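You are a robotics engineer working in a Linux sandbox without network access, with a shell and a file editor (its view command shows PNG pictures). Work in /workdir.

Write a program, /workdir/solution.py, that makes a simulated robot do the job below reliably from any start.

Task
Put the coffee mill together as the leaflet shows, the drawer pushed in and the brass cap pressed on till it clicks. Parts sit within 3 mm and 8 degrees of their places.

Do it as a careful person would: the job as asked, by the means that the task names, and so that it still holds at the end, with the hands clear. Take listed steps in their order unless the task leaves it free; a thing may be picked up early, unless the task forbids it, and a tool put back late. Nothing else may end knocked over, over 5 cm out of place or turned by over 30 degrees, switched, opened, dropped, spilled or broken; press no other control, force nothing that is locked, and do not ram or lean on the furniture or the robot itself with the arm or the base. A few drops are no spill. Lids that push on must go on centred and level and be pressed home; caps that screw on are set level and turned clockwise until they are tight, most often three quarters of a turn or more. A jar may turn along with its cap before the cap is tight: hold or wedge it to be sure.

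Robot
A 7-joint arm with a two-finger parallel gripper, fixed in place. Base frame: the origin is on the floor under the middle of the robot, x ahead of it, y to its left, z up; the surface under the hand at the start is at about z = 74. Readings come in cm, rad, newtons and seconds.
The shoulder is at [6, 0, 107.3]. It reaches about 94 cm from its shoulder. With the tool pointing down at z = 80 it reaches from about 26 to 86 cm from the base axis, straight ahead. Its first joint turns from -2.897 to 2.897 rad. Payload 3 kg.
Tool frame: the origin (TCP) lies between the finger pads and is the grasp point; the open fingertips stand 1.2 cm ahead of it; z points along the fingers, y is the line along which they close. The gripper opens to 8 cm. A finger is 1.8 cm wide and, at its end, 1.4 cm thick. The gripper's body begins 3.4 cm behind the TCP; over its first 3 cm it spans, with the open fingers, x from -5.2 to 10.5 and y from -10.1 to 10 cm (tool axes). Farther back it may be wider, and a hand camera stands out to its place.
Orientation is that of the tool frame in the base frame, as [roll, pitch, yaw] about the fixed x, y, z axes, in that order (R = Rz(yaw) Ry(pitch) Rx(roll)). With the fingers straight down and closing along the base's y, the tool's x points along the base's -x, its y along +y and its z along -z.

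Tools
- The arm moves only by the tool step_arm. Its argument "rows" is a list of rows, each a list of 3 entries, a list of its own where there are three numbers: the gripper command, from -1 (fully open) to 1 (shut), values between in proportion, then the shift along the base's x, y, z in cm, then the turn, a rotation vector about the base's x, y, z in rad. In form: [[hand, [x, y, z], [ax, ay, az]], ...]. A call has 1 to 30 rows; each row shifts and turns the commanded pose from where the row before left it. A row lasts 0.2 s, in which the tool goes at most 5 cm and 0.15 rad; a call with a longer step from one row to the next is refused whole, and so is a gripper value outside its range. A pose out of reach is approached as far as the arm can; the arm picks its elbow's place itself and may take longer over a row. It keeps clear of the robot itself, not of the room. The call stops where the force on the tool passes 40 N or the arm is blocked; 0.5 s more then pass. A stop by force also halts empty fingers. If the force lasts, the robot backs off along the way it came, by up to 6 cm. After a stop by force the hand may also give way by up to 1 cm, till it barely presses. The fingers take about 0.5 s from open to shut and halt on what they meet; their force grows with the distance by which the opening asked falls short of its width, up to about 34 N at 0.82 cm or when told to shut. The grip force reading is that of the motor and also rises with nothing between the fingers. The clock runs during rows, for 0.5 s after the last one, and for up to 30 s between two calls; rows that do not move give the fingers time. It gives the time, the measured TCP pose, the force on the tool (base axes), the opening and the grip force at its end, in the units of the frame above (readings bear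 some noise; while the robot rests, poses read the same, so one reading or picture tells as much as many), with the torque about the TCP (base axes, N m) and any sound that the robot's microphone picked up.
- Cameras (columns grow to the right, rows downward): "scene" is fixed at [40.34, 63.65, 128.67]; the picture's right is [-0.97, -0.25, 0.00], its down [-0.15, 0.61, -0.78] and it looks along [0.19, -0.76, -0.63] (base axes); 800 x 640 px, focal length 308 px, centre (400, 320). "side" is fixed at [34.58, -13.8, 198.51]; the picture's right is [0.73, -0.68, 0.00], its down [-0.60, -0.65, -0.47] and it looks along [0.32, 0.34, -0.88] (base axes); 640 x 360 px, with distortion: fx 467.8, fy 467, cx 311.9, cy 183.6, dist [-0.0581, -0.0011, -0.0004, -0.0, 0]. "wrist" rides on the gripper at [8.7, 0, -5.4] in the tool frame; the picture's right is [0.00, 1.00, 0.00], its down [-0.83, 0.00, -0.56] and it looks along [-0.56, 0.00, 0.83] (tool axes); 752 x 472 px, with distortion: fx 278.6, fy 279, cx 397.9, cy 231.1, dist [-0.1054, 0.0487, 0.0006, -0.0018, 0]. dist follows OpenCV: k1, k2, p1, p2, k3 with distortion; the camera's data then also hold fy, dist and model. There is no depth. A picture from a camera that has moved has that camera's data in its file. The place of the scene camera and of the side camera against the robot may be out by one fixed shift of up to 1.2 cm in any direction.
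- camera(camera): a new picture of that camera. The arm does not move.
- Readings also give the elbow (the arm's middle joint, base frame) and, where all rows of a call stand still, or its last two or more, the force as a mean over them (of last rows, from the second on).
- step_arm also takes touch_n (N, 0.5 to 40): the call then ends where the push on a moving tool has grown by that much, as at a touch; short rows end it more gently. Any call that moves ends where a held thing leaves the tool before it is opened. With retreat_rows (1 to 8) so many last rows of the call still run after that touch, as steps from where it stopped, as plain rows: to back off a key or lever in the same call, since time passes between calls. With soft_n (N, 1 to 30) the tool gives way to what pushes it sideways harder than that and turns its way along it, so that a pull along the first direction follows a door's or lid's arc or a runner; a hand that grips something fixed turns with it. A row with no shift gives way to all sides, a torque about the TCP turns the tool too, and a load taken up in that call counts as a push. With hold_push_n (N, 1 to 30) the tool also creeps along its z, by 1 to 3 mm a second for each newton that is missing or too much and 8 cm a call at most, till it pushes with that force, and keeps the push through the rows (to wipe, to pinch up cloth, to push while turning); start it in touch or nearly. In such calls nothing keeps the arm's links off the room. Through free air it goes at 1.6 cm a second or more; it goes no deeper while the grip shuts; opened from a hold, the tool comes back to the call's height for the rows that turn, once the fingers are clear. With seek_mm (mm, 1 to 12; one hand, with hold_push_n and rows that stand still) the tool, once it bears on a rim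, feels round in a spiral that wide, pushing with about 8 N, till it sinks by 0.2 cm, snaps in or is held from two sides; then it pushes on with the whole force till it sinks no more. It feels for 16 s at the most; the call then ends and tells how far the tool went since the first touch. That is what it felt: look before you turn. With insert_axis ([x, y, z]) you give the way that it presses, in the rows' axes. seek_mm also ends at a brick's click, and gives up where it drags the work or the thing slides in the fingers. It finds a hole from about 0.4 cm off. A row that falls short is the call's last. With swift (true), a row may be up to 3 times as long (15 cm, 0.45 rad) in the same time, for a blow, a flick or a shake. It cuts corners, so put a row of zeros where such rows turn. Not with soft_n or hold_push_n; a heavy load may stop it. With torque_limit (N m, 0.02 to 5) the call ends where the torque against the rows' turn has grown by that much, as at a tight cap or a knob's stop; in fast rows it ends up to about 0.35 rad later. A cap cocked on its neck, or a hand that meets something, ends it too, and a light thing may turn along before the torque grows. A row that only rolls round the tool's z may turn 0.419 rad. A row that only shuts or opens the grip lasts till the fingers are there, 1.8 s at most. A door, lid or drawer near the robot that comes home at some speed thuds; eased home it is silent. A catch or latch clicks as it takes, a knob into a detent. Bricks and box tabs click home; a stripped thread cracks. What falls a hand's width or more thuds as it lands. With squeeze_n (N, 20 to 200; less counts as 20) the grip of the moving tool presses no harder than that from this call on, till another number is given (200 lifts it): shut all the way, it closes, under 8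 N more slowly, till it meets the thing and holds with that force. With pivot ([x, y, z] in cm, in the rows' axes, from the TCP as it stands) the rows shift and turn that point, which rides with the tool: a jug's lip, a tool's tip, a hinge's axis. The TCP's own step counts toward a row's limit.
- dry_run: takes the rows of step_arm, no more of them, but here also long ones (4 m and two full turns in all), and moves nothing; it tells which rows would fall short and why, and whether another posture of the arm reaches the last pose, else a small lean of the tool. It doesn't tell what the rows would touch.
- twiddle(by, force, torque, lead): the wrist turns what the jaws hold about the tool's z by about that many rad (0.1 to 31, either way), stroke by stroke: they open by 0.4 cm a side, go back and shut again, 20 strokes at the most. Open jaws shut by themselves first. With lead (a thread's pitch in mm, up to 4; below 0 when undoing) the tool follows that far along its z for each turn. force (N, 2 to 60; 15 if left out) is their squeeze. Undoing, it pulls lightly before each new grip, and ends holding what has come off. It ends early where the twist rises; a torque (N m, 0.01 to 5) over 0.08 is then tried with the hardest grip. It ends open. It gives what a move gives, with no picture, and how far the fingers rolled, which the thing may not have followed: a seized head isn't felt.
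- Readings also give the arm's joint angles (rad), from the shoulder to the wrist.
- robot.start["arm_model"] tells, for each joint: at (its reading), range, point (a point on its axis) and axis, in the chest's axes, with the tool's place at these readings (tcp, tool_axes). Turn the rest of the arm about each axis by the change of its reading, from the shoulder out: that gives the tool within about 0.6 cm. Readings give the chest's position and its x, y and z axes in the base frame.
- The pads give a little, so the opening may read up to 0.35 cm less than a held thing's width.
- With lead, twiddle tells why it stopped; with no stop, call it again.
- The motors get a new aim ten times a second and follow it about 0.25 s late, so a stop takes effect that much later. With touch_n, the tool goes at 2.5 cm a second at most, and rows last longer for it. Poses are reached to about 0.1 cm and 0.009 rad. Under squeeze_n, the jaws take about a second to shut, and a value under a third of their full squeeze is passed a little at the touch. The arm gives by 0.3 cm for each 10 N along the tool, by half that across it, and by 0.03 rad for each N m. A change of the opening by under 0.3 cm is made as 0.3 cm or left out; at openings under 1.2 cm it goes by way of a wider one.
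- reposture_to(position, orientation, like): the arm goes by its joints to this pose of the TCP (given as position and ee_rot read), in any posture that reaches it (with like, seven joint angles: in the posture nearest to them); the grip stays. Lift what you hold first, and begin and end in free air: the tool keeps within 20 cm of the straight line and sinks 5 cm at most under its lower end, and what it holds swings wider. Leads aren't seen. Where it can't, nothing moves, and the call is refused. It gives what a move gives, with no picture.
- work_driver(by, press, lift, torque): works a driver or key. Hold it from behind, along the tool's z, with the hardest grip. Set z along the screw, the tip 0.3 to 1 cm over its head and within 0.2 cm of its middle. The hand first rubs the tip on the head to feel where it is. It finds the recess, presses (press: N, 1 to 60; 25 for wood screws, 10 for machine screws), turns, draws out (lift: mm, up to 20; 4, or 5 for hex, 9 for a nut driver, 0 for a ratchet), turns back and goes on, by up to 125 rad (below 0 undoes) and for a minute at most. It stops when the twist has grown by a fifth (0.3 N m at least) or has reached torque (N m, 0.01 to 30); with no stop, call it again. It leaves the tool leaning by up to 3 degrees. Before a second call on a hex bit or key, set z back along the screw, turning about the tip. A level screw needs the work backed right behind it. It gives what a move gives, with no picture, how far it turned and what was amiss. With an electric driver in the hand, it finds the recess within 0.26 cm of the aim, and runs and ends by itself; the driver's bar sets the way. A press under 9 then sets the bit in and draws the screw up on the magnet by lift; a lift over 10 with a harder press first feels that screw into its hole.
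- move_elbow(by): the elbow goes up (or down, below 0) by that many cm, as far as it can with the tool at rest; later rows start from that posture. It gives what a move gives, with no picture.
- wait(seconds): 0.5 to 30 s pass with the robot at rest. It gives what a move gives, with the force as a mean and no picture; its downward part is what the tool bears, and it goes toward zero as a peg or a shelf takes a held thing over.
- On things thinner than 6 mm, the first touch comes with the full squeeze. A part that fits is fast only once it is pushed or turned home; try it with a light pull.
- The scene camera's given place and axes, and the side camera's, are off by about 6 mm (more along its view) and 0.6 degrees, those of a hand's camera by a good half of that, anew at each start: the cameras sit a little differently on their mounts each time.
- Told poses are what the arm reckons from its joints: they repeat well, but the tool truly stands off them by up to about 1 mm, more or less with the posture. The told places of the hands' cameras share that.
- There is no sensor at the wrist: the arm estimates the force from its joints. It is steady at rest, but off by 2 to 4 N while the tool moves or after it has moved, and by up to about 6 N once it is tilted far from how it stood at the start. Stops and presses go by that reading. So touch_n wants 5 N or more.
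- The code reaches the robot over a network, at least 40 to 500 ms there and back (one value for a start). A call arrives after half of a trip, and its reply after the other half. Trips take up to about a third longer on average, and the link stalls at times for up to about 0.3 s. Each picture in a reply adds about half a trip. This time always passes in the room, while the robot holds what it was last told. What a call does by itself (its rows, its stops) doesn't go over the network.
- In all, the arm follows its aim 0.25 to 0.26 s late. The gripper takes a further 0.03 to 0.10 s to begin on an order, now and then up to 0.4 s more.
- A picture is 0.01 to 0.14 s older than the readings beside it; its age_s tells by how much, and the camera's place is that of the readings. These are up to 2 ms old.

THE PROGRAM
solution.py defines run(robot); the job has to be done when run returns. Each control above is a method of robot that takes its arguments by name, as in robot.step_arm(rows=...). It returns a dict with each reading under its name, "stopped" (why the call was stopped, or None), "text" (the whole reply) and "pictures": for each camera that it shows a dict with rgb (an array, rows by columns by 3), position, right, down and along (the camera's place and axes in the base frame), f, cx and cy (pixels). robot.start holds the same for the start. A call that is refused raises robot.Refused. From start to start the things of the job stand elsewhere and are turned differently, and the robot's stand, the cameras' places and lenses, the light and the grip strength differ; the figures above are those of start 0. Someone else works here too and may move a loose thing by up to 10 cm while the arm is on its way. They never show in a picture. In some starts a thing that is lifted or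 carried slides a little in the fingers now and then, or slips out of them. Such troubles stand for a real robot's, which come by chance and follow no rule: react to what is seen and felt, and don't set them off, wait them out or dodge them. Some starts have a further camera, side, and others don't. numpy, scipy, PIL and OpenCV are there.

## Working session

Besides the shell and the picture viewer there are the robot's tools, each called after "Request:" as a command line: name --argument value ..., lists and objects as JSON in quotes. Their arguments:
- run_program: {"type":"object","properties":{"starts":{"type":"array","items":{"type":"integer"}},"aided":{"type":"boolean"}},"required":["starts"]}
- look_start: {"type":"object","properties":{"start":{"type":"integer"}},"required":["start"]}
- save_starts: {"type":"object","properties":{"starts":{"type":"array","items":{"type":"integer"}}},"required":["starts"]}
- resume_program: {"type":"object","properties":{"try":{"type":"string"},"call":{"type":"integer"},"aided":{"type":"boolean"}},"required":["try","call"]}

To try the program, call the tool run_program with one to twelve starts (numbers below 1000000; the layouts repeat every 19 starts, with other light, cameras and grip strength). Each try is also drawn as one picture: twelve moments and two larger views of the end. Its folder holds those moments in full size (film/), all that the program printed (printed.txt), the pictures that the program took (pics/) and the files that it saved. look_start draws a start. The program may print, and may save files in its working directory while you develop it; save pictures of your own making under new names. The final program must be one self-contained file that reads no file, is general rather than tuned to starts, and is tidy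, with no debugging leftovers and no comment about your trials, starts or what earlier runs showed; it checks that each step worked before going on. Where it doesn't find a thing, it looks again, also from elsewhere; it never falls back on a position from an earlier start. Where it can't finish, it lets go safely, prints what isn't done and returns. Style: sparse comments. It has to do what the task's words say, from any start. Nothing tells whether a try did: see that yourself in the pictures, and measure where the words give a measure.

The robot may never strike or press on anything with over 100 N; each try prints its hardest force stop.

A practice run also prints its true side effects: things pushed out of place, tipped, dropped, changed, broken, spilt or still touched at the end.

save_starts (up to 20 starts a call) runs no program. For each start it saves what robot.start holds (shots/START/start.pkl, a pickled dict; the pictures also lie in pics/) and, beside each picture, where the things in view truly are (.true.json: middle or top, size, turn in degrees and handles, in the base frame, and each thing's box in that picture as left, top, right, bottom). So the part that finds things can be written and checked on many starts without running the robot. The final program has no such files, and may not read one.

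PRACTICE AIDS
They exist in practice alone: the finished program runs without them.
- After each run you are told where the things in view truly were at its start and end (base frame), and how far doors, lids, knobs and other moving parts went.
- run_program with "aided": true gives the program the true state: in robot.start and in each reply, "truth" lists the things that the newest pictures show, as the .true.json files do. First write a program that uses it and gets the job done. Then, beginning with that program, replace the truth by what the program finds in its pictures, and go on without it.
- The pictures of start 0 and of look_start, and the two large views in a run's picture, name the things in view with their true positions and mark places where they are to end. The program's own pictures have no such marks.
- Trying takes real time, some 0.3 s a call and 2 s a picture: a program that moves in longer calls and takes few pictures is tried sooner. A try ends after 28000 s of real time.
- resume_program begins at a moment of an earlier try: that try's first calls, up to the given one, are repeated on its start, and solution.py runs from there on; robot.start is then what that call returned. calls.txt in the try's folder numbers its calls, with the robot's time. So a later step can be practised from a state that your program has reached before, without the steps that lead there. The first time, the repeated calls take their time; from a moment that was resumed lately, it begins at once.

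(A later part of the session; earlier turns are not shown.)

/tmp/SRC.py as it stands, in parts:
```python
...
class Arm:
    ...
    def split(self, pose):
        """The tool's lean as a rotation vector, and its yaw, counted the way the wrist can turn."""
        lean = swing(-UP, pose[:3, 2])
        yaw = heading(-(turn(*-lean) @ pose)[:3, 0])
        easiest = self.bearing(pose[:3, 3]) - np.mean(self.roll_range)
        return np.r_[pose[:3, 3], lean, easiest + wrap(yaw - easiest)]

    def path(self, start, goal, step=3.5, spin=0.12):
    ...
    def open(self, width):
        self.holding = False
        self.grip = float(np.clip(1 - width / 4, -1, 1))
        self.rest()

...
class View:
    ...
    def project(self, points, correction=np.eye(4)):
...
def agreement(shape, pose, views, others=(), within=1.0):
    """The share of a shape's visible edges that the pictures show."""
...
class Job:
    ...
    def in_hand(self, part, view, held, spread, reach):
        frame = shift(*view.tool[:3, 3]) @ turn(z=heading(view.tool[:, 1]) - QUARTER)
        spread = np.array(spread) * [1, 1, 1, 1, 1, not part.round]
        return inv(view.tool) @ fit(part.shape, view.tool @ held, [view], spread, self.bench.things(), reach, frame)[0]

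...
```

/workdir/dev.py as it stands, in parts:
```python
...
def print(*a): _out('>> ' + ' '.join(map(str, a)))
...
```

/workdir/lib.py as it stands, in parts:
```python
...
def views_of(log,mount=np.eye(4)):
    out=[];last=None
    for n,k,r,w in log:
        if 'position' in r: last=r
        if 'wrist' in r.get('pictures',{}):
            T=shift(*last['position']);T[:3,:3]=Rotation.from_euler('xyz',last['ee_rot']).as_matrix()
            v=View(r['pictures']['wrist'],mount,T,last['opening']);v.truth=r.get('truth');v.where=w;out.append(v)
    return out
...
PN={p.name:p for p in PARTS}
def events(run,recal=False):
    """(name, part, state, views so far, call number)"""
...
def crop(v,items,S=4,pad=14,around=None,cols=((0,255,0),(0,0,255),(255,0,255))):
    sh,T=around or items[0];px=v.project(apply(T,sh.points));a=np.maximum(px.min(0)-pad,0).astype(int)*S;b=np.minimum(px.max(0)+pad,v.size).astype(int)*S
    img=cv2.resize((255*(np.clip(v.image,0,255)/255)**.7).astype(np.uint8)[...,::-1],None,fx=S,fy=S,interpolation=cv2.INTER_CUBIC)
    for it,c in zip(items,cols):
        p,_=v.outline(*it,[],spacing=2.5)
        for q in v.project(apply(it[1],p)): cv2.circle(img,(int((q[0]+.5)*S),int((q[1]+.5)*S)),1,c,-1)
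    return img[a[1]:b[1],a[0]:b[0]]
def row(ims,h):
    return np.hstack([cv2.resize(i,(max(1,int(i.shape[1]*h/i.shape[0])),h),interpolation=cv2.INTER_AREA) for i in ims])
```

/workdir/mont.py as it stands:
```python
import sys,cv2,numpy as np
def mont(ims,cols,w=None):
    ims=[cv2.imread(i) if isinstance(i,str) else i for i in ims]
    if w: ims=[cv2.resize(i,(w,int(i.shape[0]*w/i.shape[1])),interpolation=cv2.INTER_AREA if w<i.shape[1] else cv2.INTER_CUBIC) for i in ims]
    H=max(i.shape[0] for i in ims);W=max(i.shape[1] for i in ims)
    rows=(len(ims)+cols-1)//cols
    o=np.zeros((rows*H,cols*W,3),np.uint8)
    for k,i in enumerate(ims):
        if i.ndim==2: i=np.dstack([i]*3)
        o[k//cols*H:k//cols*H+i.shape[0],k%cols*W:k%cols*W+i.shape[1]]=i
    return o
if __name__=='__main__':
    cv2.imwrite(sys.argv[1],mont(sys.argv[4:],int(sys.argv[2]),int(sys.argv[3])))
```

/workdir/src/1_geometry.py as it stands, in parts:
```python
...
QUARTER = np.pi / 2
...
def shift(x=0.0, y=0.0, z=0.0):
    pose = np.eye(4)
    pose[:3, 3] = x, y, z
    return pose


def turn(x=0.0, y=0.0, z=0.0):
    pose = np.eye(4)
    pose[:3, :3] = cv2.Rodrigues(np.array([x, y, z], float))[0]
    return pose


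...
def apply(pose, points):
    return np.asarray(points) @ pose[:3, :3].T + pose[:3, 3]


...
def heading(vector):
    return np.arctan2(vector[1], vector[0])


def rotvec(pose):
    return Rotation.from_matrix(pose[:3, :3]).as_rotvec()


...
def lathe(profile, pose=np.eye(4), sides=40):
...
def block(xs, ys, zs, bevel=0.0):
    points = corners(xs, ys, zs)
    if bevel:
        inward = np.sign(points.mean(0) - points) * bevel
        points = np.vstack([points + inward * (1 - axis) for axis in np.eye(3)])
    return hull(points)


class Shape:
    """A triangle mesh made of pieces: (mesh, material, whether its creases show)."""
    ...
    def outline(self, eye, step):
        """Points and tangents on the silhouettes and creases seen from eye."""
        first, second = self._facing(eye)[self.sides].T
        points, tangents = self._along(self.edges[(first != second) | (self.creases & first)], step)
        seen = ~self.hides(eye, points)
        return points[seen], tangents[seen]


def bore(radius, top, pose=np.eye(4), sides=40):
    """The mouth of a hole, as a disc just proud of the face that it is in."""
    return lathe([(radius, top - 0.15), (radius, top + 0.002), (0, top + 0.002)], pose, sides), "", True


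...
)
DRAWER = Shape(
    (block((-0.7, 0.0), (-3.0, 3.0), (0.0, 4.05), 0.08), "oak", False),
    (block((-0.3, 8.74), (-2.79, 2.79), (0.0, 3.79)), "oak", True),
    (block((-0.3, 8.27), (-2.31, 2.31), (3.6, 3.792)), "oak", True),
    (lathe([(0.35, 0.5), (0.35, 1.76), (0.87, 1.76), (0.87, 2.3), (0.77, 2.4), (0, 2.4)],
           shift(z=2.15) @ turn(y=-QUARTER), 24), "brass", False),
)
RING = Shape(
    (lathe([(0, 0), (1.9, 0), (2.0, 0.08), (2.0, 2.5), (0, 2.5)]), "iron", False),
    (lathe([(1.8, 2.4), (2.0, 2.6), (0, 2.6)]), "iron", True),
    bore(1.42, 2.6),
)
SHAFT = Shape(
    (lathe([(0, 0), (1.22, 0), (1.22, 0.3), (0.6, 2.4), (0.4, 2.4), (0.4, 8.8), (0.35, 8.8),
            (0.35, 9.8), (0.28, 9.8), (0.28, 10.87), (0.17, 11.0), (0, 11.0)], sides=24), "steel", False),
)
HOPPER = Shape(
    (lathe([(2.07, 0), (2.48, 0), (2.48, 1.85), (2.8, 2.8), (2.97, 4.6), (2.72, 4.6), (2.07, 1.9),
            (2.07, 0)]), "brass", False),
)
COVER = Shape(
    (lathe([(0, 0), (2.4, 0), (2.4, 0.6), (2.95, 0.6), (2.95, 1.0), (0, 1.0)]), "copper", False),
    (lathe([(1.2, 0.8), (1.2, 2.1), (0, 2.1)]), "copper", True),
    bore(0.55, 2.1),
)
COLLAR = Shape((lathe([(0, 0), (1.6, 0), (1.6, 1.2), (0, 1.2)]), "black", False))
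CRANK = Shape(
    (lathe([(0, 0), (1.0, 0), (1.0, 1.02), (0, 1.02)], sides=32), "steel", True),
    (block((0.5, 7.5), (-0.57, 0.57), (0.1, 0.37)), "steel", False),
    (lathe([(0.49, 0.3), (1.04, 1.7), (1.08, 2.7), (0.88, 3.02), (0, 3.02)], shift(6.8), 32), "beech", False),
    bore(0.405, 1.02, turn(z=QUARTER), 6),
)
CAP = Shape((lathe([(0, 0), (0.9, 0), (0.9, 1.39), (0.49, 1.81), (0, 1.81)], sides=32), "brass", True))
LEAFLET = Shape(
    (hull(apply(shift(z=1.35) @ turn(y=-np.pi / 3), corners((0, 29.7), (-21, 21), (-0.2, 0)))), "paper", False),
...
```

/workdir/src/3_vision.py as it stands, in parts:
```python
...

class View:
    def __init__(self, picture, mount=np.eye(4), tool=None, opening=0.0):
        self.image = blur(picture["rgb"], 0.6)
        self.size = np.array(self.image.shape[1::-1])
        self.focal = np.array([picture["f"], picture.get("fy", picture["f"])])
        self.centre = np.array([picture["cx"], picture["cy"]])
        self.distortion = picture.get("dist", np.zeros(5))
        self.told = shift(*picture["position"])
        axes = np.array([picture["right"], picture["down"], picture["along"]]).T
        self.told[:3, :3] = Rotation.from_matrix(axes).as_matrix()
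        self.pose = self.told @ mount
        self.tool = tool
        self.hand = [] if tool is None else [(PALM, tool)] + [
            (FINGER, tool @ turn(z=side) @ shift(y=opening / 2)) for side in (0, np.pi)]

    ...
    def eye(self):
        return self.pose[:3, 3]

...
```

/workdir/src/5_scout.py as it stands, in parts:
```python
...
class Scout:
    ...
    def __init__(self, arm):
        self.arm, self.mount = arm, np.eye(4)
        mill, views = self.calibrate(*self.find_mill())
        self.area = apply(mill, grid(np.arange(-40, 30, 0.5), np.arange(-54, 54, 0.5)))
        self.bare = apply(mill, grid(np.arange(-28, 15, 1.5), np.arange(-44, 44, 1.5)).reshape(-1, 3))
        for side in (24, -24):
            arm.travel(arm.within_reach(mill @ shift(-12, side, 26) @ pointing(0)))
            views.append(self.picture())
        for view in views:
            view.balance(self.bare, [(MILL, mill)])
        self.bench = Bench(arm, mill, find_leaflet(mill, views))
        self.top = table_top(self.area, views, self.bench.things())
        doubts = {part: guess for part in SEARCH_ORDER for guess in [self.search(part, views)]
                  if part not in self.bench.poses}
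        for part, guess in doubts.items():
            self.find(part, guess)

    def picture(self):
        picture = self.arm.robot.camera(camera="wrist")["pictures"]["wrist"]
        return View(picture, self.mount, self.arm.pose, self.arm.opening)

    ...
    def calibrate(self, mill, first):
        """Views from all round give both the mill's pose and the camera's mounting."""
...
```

```bash
cd /workdir && python - <<'E'
p='src/1_geometry.py'; s=open(p).read()
a=s.index('DRAWER = Shape('); b=s.index('LEAFLET = Shape(')
s=s[:a]+'''DRAWER = Shape(
    (block((-0.73, 0.0), (-2.97, 2.97), (0.04, 4.14), 0.08), "oak", False),
    (block((-0.3, 8.6), (-2.77, 2.77), (0.0, 3.8)), "oak", True),
    (block((-0.3, 8.15), (-2.32, 2.32), (3.6, 3.802)), "oak", True),
    (lathe([(0.35, 0.5), (0.35, 1.83), (0.9, 1.83), (0.9, 2.4), (0.8, 2.5), (0, 2.5)],
           shift(z=2.23) @ turn(y=-QUARTER), 24), "brass", False),
)
RING = Shape((lathe([(0, 0), (1.99, 0), (1.99, 2.62), (0, 2.62)]), "iron", True), bore(1.42, 2.62))
SHAFT = Shape(
    (lathe([(0, 0), (1.22, 0), (1.22, 0.38), (0.55, 2.4), (0.4, 2.4), (0.4, 9.83), (0.3, 9.83),
            (0.3, 10.87), (0.18, 11.0), (0, 11.0)], sides=24), "steel", False),
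)
HOPPER = Shape(
    (lathe([(2.06, 0), (2.47, 0), (2.47, 1.85), (2.79, 2.8), (2.96, 4.62), (2.75, 4.62), (2.06, 1.9),
            (2.06, 0)]), "brass", False),
    (lathe([(2.8, 4.618), (2.748, 4.618), (2.72, 4.52)]), "", True),
)
COVER = Shape(
    (lathe([(0, 0), (2.4, 0), (2.4, 0.56), (2.96, 0.56), (2.96, 0.99), (0, 0.99)]), "copper", False),
    (lathe([(1.2, 0.8), (1.2, 2.1), (0, 2.1)]), "copper", True),
    bore(0.56, 2.1),
)
COLLAR = Shape((lathe([(0, 0.03), (1.6, 0.03), (1.6, 1.21), (0, 1.21)]), "black", True), bore(0.56, 1.21))
CRANK = Shape(
    (lathe([(0, 0), (1.0, 0), (1.0, 1.04), (0, 1.04)], sides=32), "steel", True),
    (block((0.5, 7.5), (-0.57, 0.57), (0.16, 0.4)), "steel", False),
    (lathe([(0.39, 0.3), (1.07, 1.76), (1.09, 2.71), (0.91, 3.0), (0, 3.0)], shift(6.8), 32), "beech", False),
    bore(0.41, 1.04, turn(z=QUARTER), 6),
)
CAP = Shape((lathe([(0, 0), (0.9, 0), (0.9, 1.41), (0.5, 1.82), (0, 1.82)], sides=32), "brass", True))
'''+s[b:]
open(p,'w').write(s)
E
cat > tfol.py <<'E'
from lib import *
import types
ims=[]
for run in [os.path.basename(d) for r in sys.argv[1].split(',') for d in sorted(glob.glob(f'runs/{r}*'))]:
    ev=events(run,run<'019')
    for i,e in enumerate(ev):
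        if e[0]=='follow' and ev[i-1][0]=='pick':
            part=PN[e[1]];v0=ev[i-1][3][-1];v1=e[3][-1];h=ev[i-1][2]['held']
            J=Job.__new__(Job);J.bench=types.SimpleNamespace(things=lambda:[])
            sp=(.3,.03,.3,.002,.1,.1)
            h0=J.in_hand(part,v0,h,(.05,.05,.05,.002,.01,.1),.2);h1=J.in_hand(part,v1,h0,sp,.4)
            F=inv(v1.tool)@shift(*v1.tool[:3,3])@turn(z=heading(v1.tool[:,1])-QUARTER);d=inv(F)@h1@inv(h0)@F
            pts,nor=v1.outline(part.shape,v1.tool@h0,[]);mv=abs(((v1.project(apply(v1.tool@h1,pts))-v1.project(apply(v1.tool@h0,pts)))*nor).sum(1)).mean()
            print(f'{e[1]:11s}',d[:3,3].round(2),np.degrees(rotvec(d)).round(1),'px %.2f'%mv,[round(float(agreement(part.shape,v.tool@x,[v])),2) for v,x in((v0,h0),(v1,h0),(v1,h1))],'%.2f'%(v1.opening-v0.opening))
            if mv>1: ims.append(row([crop(v0,[(part.shape,v0.tool@h0)],pad=25),crop(v1,[(part.shape,v1.tool@h0),(part.shape,v1.tool@h1)],pad=25)],450))
if ims: cv2.imwrite('v/a.png',mont(ims,2))
E
python tfol.py 018
```

```text
018_start12 [ 0.025 -0.009  0.055] [-0.    -0.001  0.   ] [56.464 10.994 73.999] -0.04Traceback (most recent call last):
  File "/workdir/tfol.py", line 14, in <module>
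    print(f'{e[1]:11s}',d[:3,3].round(2),np.degrees(rotvec(d)).round(1),'px %.2f'%mv,[round(float(agreement(part.shape,v.tool@x,[v])),2) for v,x in((v0,h0),(v1,h0),(v1,h1))],'%.2f'%(v1.opening-v0.opening))
                                                                                                                                                                                      ^^^^^^^^^^
AttributeError: 'View' object has no attribute 'opening'
```

View /workdir/v/a.png

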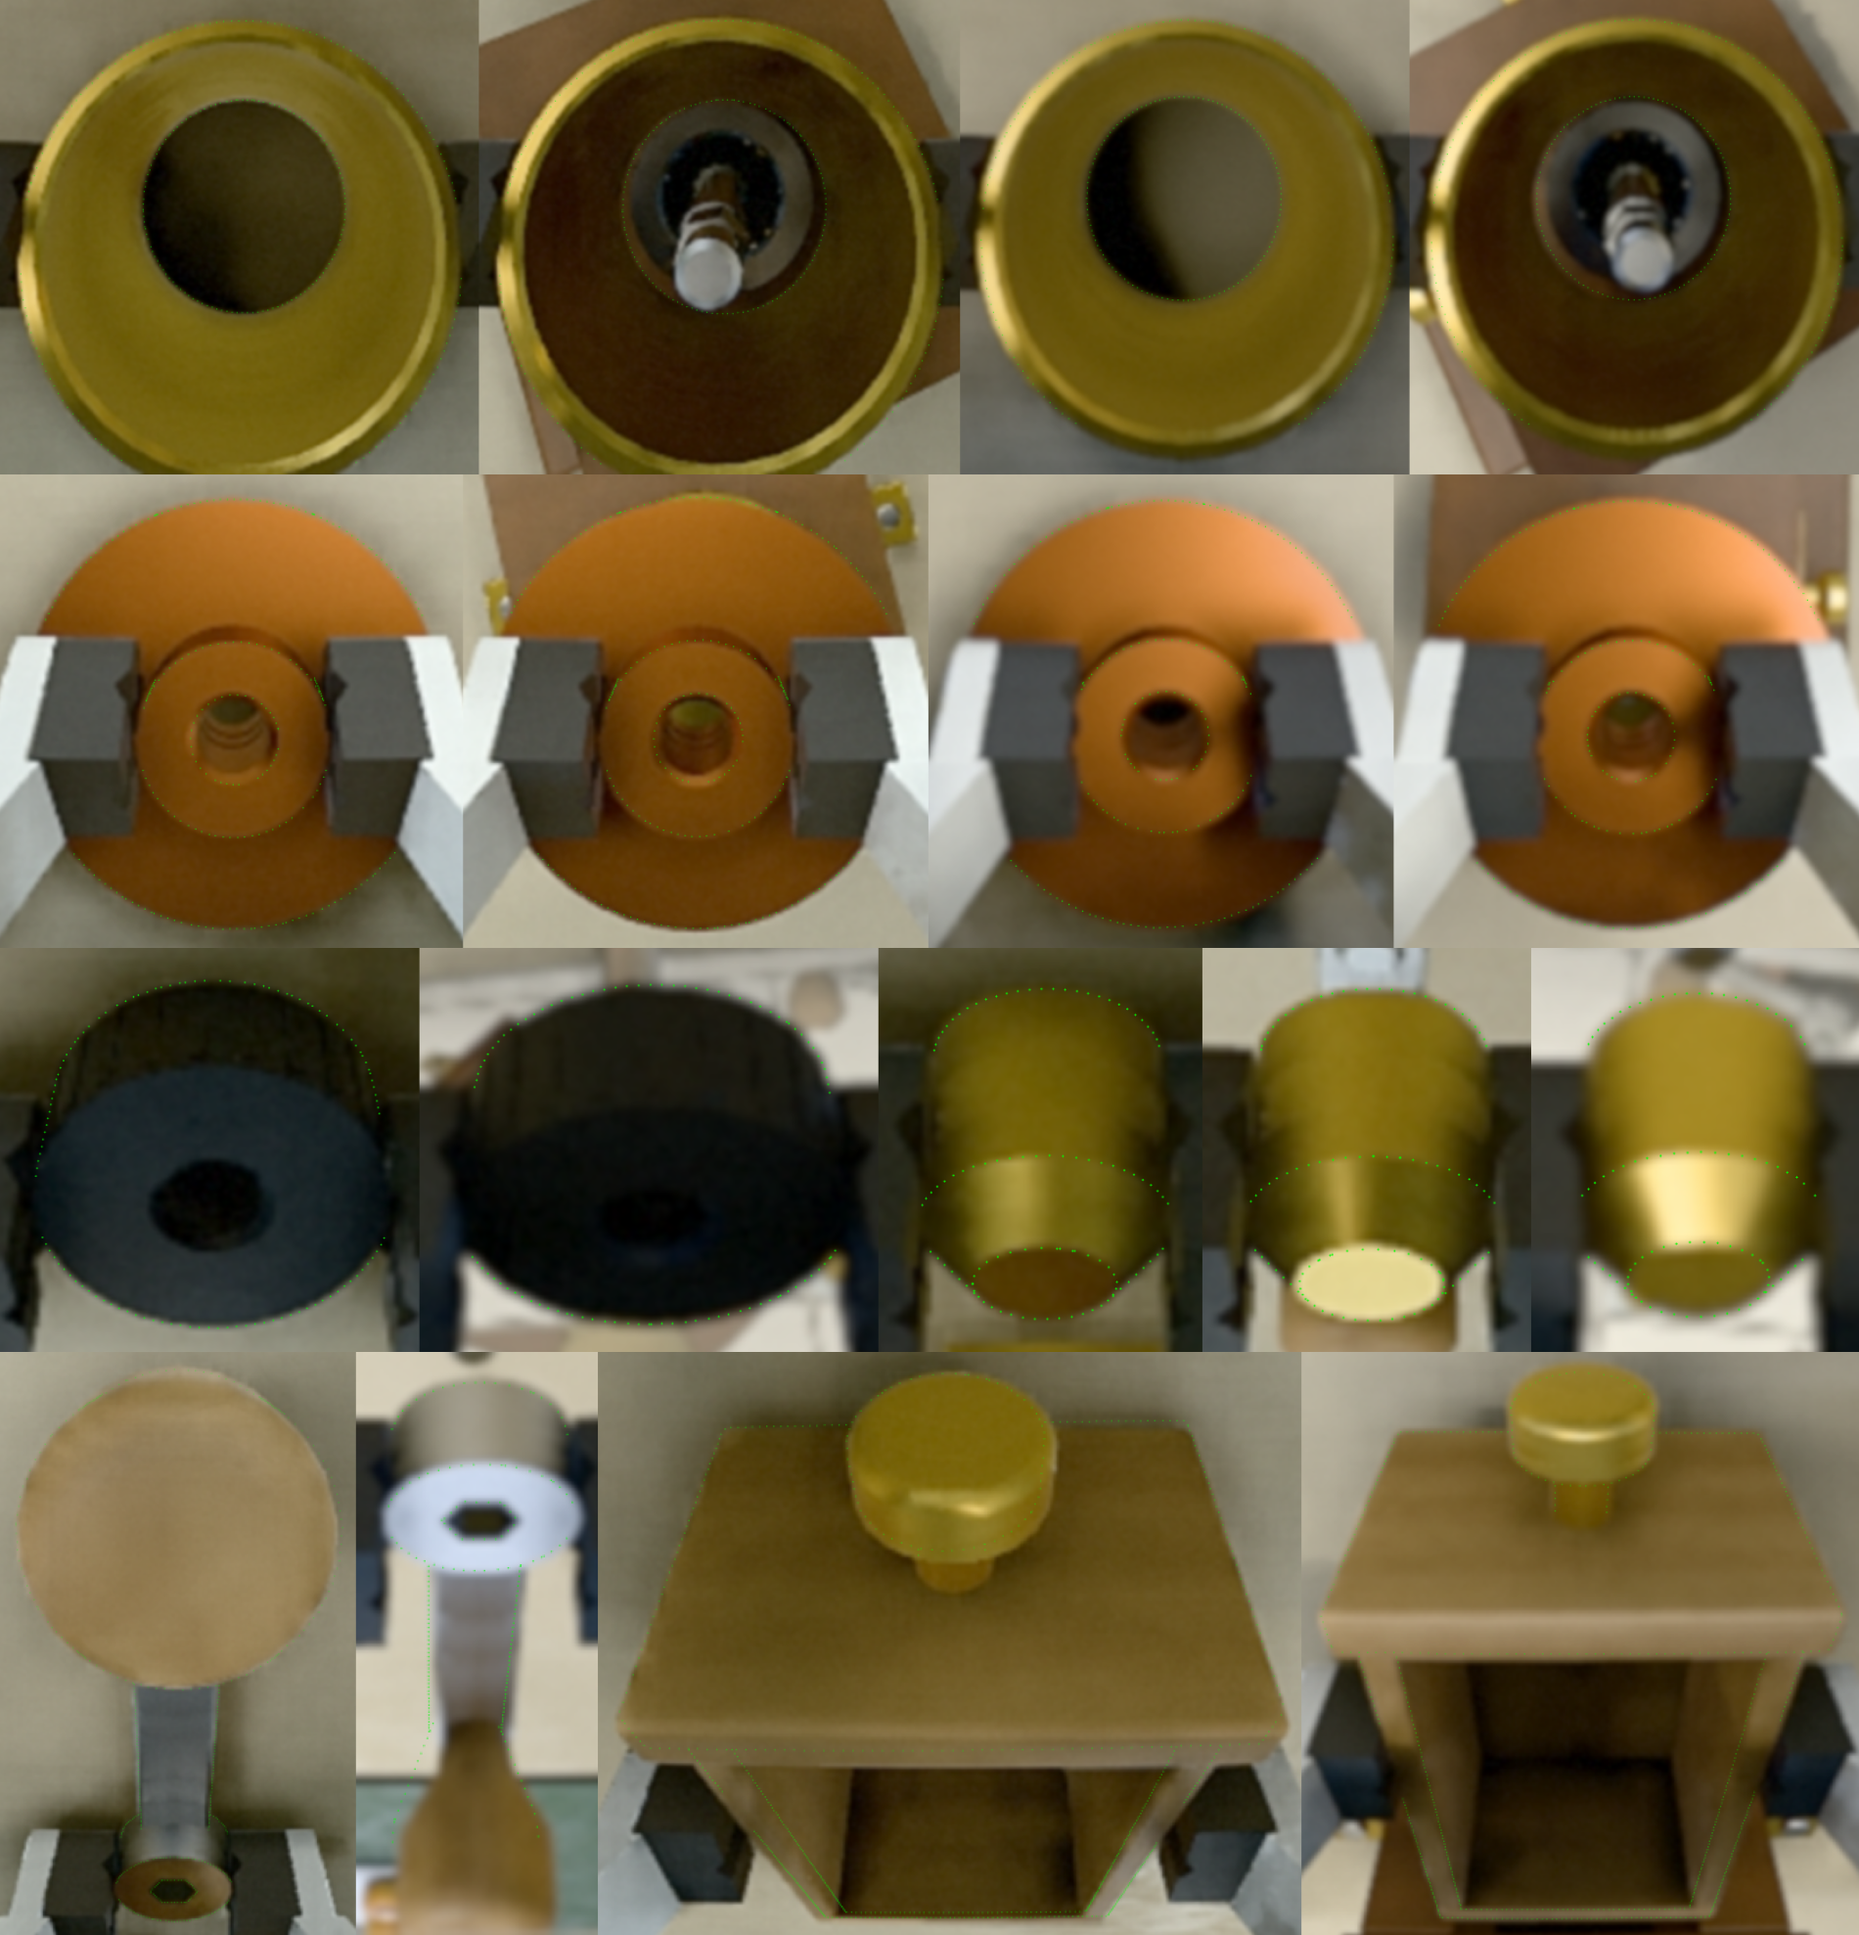

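```bash
cd /workdir && rm v/a.png; sed -i "s/v.truth=r.get('truth');/v.truth=r.get('truth');v.opening=last['opening'];/" lib.py && python tfol.py 018 | sed 's/  */ /g'
```

```text
018_start12 [ 0.025 -0.009 0.055] [-0. -0.001 0. ] [56.464 10.994 73.999] -0.04
burr shaft [ 0.01 0.04 -0.1 ] [-0.1 -1. 0. ] px 1.02 [0.6, 0.57, 0.72] 0.00
crank [-0.28 0.04 0.21] [ 0. -6.6 3.4] px 1.88 [0.61, 0.58, 0.61] 0.00
drawer [-0. -0.01 0.02] [-0.1 -0.2 -0.2] px 0.54 [0.78, 0.73, 0.89] 0.00
ring burr [-0.01 0.02 -0.04] [-0. -0. -0.] px 0.77 [0.82, 0.53, 0.86] 0.00
burr shaft [ 0.02 -0.04 0.14] [-0.1 0.3 0. ] px 1.14 [0.68, 0.45, 0.82] 0.00
hopper [-0.12 -0. -0.14] [ 0. -0.7 -0. ] px 2.59 [0.46, 0.36, 0.54] 0.00
cover [-0.01 -0.02 -0.03] [-0. 0.1 -0. ] px 0.57 [0.92, 0.76, 0.91] 0.00
collar [ 0.02 0. -0.01] [-0. 0.1 0. ] px 0.14 [0.58, 0.76, 0.77] 0.00
crank [ 0.01 0.02 -0.01] [-0. 0.4 -0. ] px 0.60 [0.9, 0.71, 0.91] 0.00
cap [0.04 0. 0. ] [ 0. -0.1 -0. ] px 0.56 [0.88, 0.82, 0.87] 0.00
018_start13 [-0.001 0.011 0.075] [ 0.001 0.001 -0.003] [ 61.523 -18.993 73.997] -0.03
cover [0.02 0. 0.04] [-0. -0.2 -0. ] px 0.75 [0.86, 0.57, 0.88] 0.00
drawer [0.02 0. 0.04] [-0. -0.2 -0. ] px 0.82 [0.85, 0.53, 0.92] 0.00
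ring burr [ 0.02 -0.03 -0.01] [ 0. -0.1 0. ] px 0.38 [0.81, 0.73, 0.76] 0.00
burr shaft [-0.18 0.02 0.16] [-0.1 -1.1 0. ] px 0.62 [0.79, 0.68, 0.8] 0.00
hopper [0. 0.01 0.01] [ 0. -0.5 -0. ] px 0.33 [0.96, 0.8, 0.8] 0.00
cover [-0.01 -0.02 -0.02] [-0. 0.2 0. ] px 0.47 [0.95, 0.88, 0.95] 0.00
collar [ 0.01 0.01 -0.04] [ 0. -0.2 0. ] px 0.50 [0.53, 0.57, 0.57] 0.00
crank [-0.02 0.03 -0.02] [ 0. 0.3 -0.1] px 0.62 [0.77, 0.72, 0.79] 0.00
cap [ 0.01 -0. 0.02] [-0. -0.4 0. ] px 0.46 [0.85, 0.89, 0.86] 0.00
018_start16 [-0.002 0.007 0.068] [ 0.001 0. -0.002] [56.949 37.093 74.002] 44.88
cap [ 0.02 -0.01 -0.04] [-0. 0.6 0. ] px 0.47 [0.83, 0.81, 0.82] 0.00
drawer [-0.02 0.03 0.01] [-0. 0. 0.] px 0.51 [0.79, 0.67, 0.76] 0.00
ring burr [-0.05 0.01 -0.02] [0. 0.2 0. ] px 0.92 [0.77, 0.31, 0.7] 0.00
burr shaft [-0.07 0.02 0.12] [ 0. -0.2 0. ] px 0.72 [0.62, 0.61, 0.79] 0.00
hopper [-0.01 -0.01 0.01] [-0. -1.6 -0. ] px 0.65 [0.95, 0.76, 0.74] 0.00
cover [-0.01 -0.01 -0.02] [-0. 0.4 0. ] px 0.58 [0.95, 0.79, 0.94] 0.00
collar [ 0.04 0.01 -0.03] [ 0. -0.5 0. ] px 0.21 [0.46, 0.47, 0.48] 0.00
crank [-0.13 0.03 0.08] [ 0. -0. 0.] px 0.69 [0.58, 0.65, 0.82] 0.00
cap [ 0.08 0.03 -0.05] [0. 0.1 0. ] px 0.49 [0.9, 0.73, 0.84] 0.00
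018_start5 [0.021 0.016 0.064] [ 0.001 -0.001 -0.001] [61.518 -8.926 74. ] 0.06
ring burr [ 0.02 -0. -0.01] [-0. -0.1 0. ] px 0.13 [0.87, 0.78, 0.81] 0.00
drawer [-0. -0.02 -0.02] [-0.1 0.3 0.1] px 0.59 [0.84, 0.63, 0.8] 0.00
ring burr [0.03 0.01 0. ] [-0. 0.1 -0. ] px 0.42 [0.82, 0.71, 0.76] 0.00
burr shaft [-0.03 -0.02 -0. ] [ 0. -0.3 0. ] px 0.34 [0.76, 0.69, 0.81] 0.00
hopper [-0.04 0.04 -0.26] [-0. -0.8 0. ] px 1.98 [0.98, 0.71, 0.56] 0.00
cover [-0. 0. 0.02] [0. 0.2 0. ] px 0.11 [0.92, 0.96, 0.95] 0.00
collar [ 0.02 0.01 -0.03] [ 0. -0.2 -0. ] px 0.26 [0.55, 0.68, 0.68] 0.00
crank [ 0.04 -0. 0.01] [-0. -0.2 0.3] px 1.09 [0.78, 0.55, 0.87] 0.00
cap [ 0.08 0.02 -0.08] [0. 0.3 0. ] px 0.35 [0.85, 0.87, 0.88] 0.00
018_start6 [ 0.009 -0.004 0.062] [ 0. -0. -0.001] [ 56.468 -24.022 74.004] -0.1
drawer [ 0.03 0. -0.01] [-0. -0.1 0. ] px 0.31 [0.8, 0.85, 0.88] 0.00
ring burr [-0.01 0.01 -0.04] [ 0. 0.1 -0. ] px 0.93 [0.76, 0.44, 0.89] 0.00
burr shaft [-0.17 0.01 -0.01] [ 0.1 -1.5 0. ] px 0.38 [0.6, 0.7, 0.77] 0.00
hopper [-0.03 -0.11 -0.32] [-0. -0.5 0. ] px 2.78 [0.97, 0.72, 0.53] 0.00
cover [0.03 0. 0.01] [ 0. 0.1 -0. ] px 0.70 [0.94, 0.66, 0.88] 0.00
collar [ 0.05 -0.01 -0. ] [0. 0. 0.] px 0.75 [0.83, 0.63, 0.81] 0.00
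crank [0.02 0.04 0.01] [0.1 0.2 0.1] px 1.40 [0.76, 0.51, 0.89] 0.00
cap [ 0.05 -0.02 -0.04] [-0. -0.5 -0. ] px 0.33 [0.82, 0.82, 0.86] 0.00
018_start9 [-0.033 0.027 0.078] [ 0.002 0.002 -0.004] [56.956 37.124 74.006] 45.0
drawer [-0.03 -0.02 -0. ] [-0. 0.1 -0.1] px 0.76 [0.77, 0.55, 0.78] 0.00
ring burr [-0.21 -0.01 0.22] [-0. -1.4 -0. ] px 1.55 [0.75, 0.59, 0.39] 0.00
burr shaft [ 0.01 -0. 0.12] [0.1 0.9 0. ] px 0.45 [0.65, 0.74, 0.75] 0.00
hopper [-0.03 -0.02 -0.1 ] [-0.1 0.4 -0. ] px 1.22 [0.94, 0.46, 0.68] -0.04
cover [ 0.03 -0. -0.09] [-0. 0.6 0. ] px 0.50 [0.78, 0.59, 0.75] -0.04
collar [ 0.01 -0.03 0.03] [-0. 0.3 -0. ] px 0.93 [0.49, 0.32, 0.57] 0.00
crank [-0.15 0.02 0.06] [-0. 1.3 0.1] px 2.13 [0.67, 0.43, 0.47] 0.00
```

```bash
cd /workdir && python - <<'E'
p='src/3_vision.py'; s=open(p).read()
s=s.replace('''class View:
    def __init__(self, picture, mount=np.eye(4), tool=None, opening=0.0):''','''def camera_pose(picture):
    pose = shift(*picture["position"])
    pose[:3, :3] = Rotation.from_matrix(np.array([picture["right"], picture["down"], picture["along"]]).T).as_matrix()
    return pose


class View:
    def __init__(self, picture, mount=np.eye(4), tool=None, opening=0.0):''')
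s=s.replace('''        self.told = shift(*picture["position"])
        axes = np.array([picture["right"], picture["down"], picture["along"]]).T
        self.told[:3, :3] = Rotation.from_matrix(axes).as_matrix()
''','''        self.told = camera_pose(picture)
''')
open(p,'w').write(s)
p='src/5_scout.py'; s=open(p).read()
s=s.replace('''        mill, views = self.calibrate(''','''        self.to_tool = inv(camera_pose(arm.robot.start["pictures"]["wrist"])) @ arm.pose
        mill, views = self.calibrate(''').replace("View(picture, self.mount, self.arm.pose, self.arm.opening)","View(picture, self.mount, camera_pose(picture) @ self.to_tool, self.arm.opening)")
open(p,'w').write(s)
s=open('lib.py').read()
s=s.replace("            v=View(r['pictures']['wrist'],mount,T,","            C=camera_pose(r['pictures']['wrist'])\n            if not out: tt=inv(C)@T\n            v=View(r['pictures']['wrist'],mount,C@tt,")
open('lib.py','w').write(s)
E
sed -i 's/            print(f/            if mv>.45: print(f/;s/if mv>1: ims/if mv>.8: ims/;s/,450))/,330))/;s/mont(ims,2)/mont(ims,3)/' tfol.py; python tfol.py 018 | sed 's/  */ /g' | cut -c1-100
```

```text
018_start12 [ 0.025 -0.009 0.055] [-0. -0.001 0. ] [56.464 10.994 73.999] -0.04
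crank [-0.26 -0. 0.24] [ 0. -7.1 3.3] px 1.80 [0.61, 0.71, 0.66] 0.00
burr shaft [-0.02 -0.01 0.11] [-0.1 -0.1 -0. ] px 0.62 [0.68, 0.69, 0.8] 0.00
hopper [-0.16 -0.02 -0.15] [ 0. -0.9 0. ] px 3.24 [0.51, 0.45, 0.54] 0.00
018_start13 [-0.001 0.011 0.075] [ 0.001 0.001 -0.003] [ 61.523 -18.993 73.997] -0.03
burr shaft [-0.19 0. 0.2 ] [-0.1 -1.3 0. ] px 0.60 [0.75, 0.68, 0.79] 0.00
018_start16 [-0.002 0.007 0.068] [ 0.001 0. -0.002] [56.949 37.093 74.002] 44.88
hopper [-0.01 -0. -0.01] [-0. -1.6 0. ] px 0.50 [0.95, 0.78, 0.74] 0.00
018_start5 [0.021 0.016 0.064] [ 0.001 -0.001 -0.001] [61.518 -8.926 74. ] 0.06
hopper [-0.04 0.08 -0.27] [ 0. -0.8 -0. ] px 2.23 [0.98, 0.88, 0.55] 0.00
crank [-0.01 0.02 0.01] [0. 0. 0.3] px 0.46 [0.79, 0.77, 0.87] 0.00
018_start6 [ 0.009 -0.004 0.062] [ 0. -0. -0.001] [ 56.468 -24.022 74.004] -0.1
hopper [-0.02 -0.09 -0.32] [-0. -0.8 -0. ] px 2.72 [0.96, 0.88, 0.52] 0.00
crank [-0.01 -0.01 0. ] [0. 0.1 0.1] px 0.45 [0.74, 0.76, 0.89] 0.00
018_start9 [-0.033 0.027 0.078] [ 0.002 0.002 -0.004] [56.956 37.124 74.006] 45.0
ring burr [-0.2 -0.01 0.2 ] [-0. -1.4 0. ] px 1.44 [0.77, 0.61, 0.39] 0.00
burr shaft [0.03 0.01 0.11] [ 0.2 0.7 -0. ] px 0.60 [0.66, 0.71, 0.77] 0.00
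hopper [ 0.01 -0.06 -0.21] [-0. 0.5 0. ] px 1.79 [0.94, 0.4, 0.45] -0.04
cover [ 0. 0. -0.08] [-0. 0.6 -0. ] px 0.73 [0.78, 0.58, 0.77] -0.04
crank [-0.14 -0.01 0.09] [-0. 1.2 0. ] px 1.96 [0.67, 0.48, 0.49] 0.00
```

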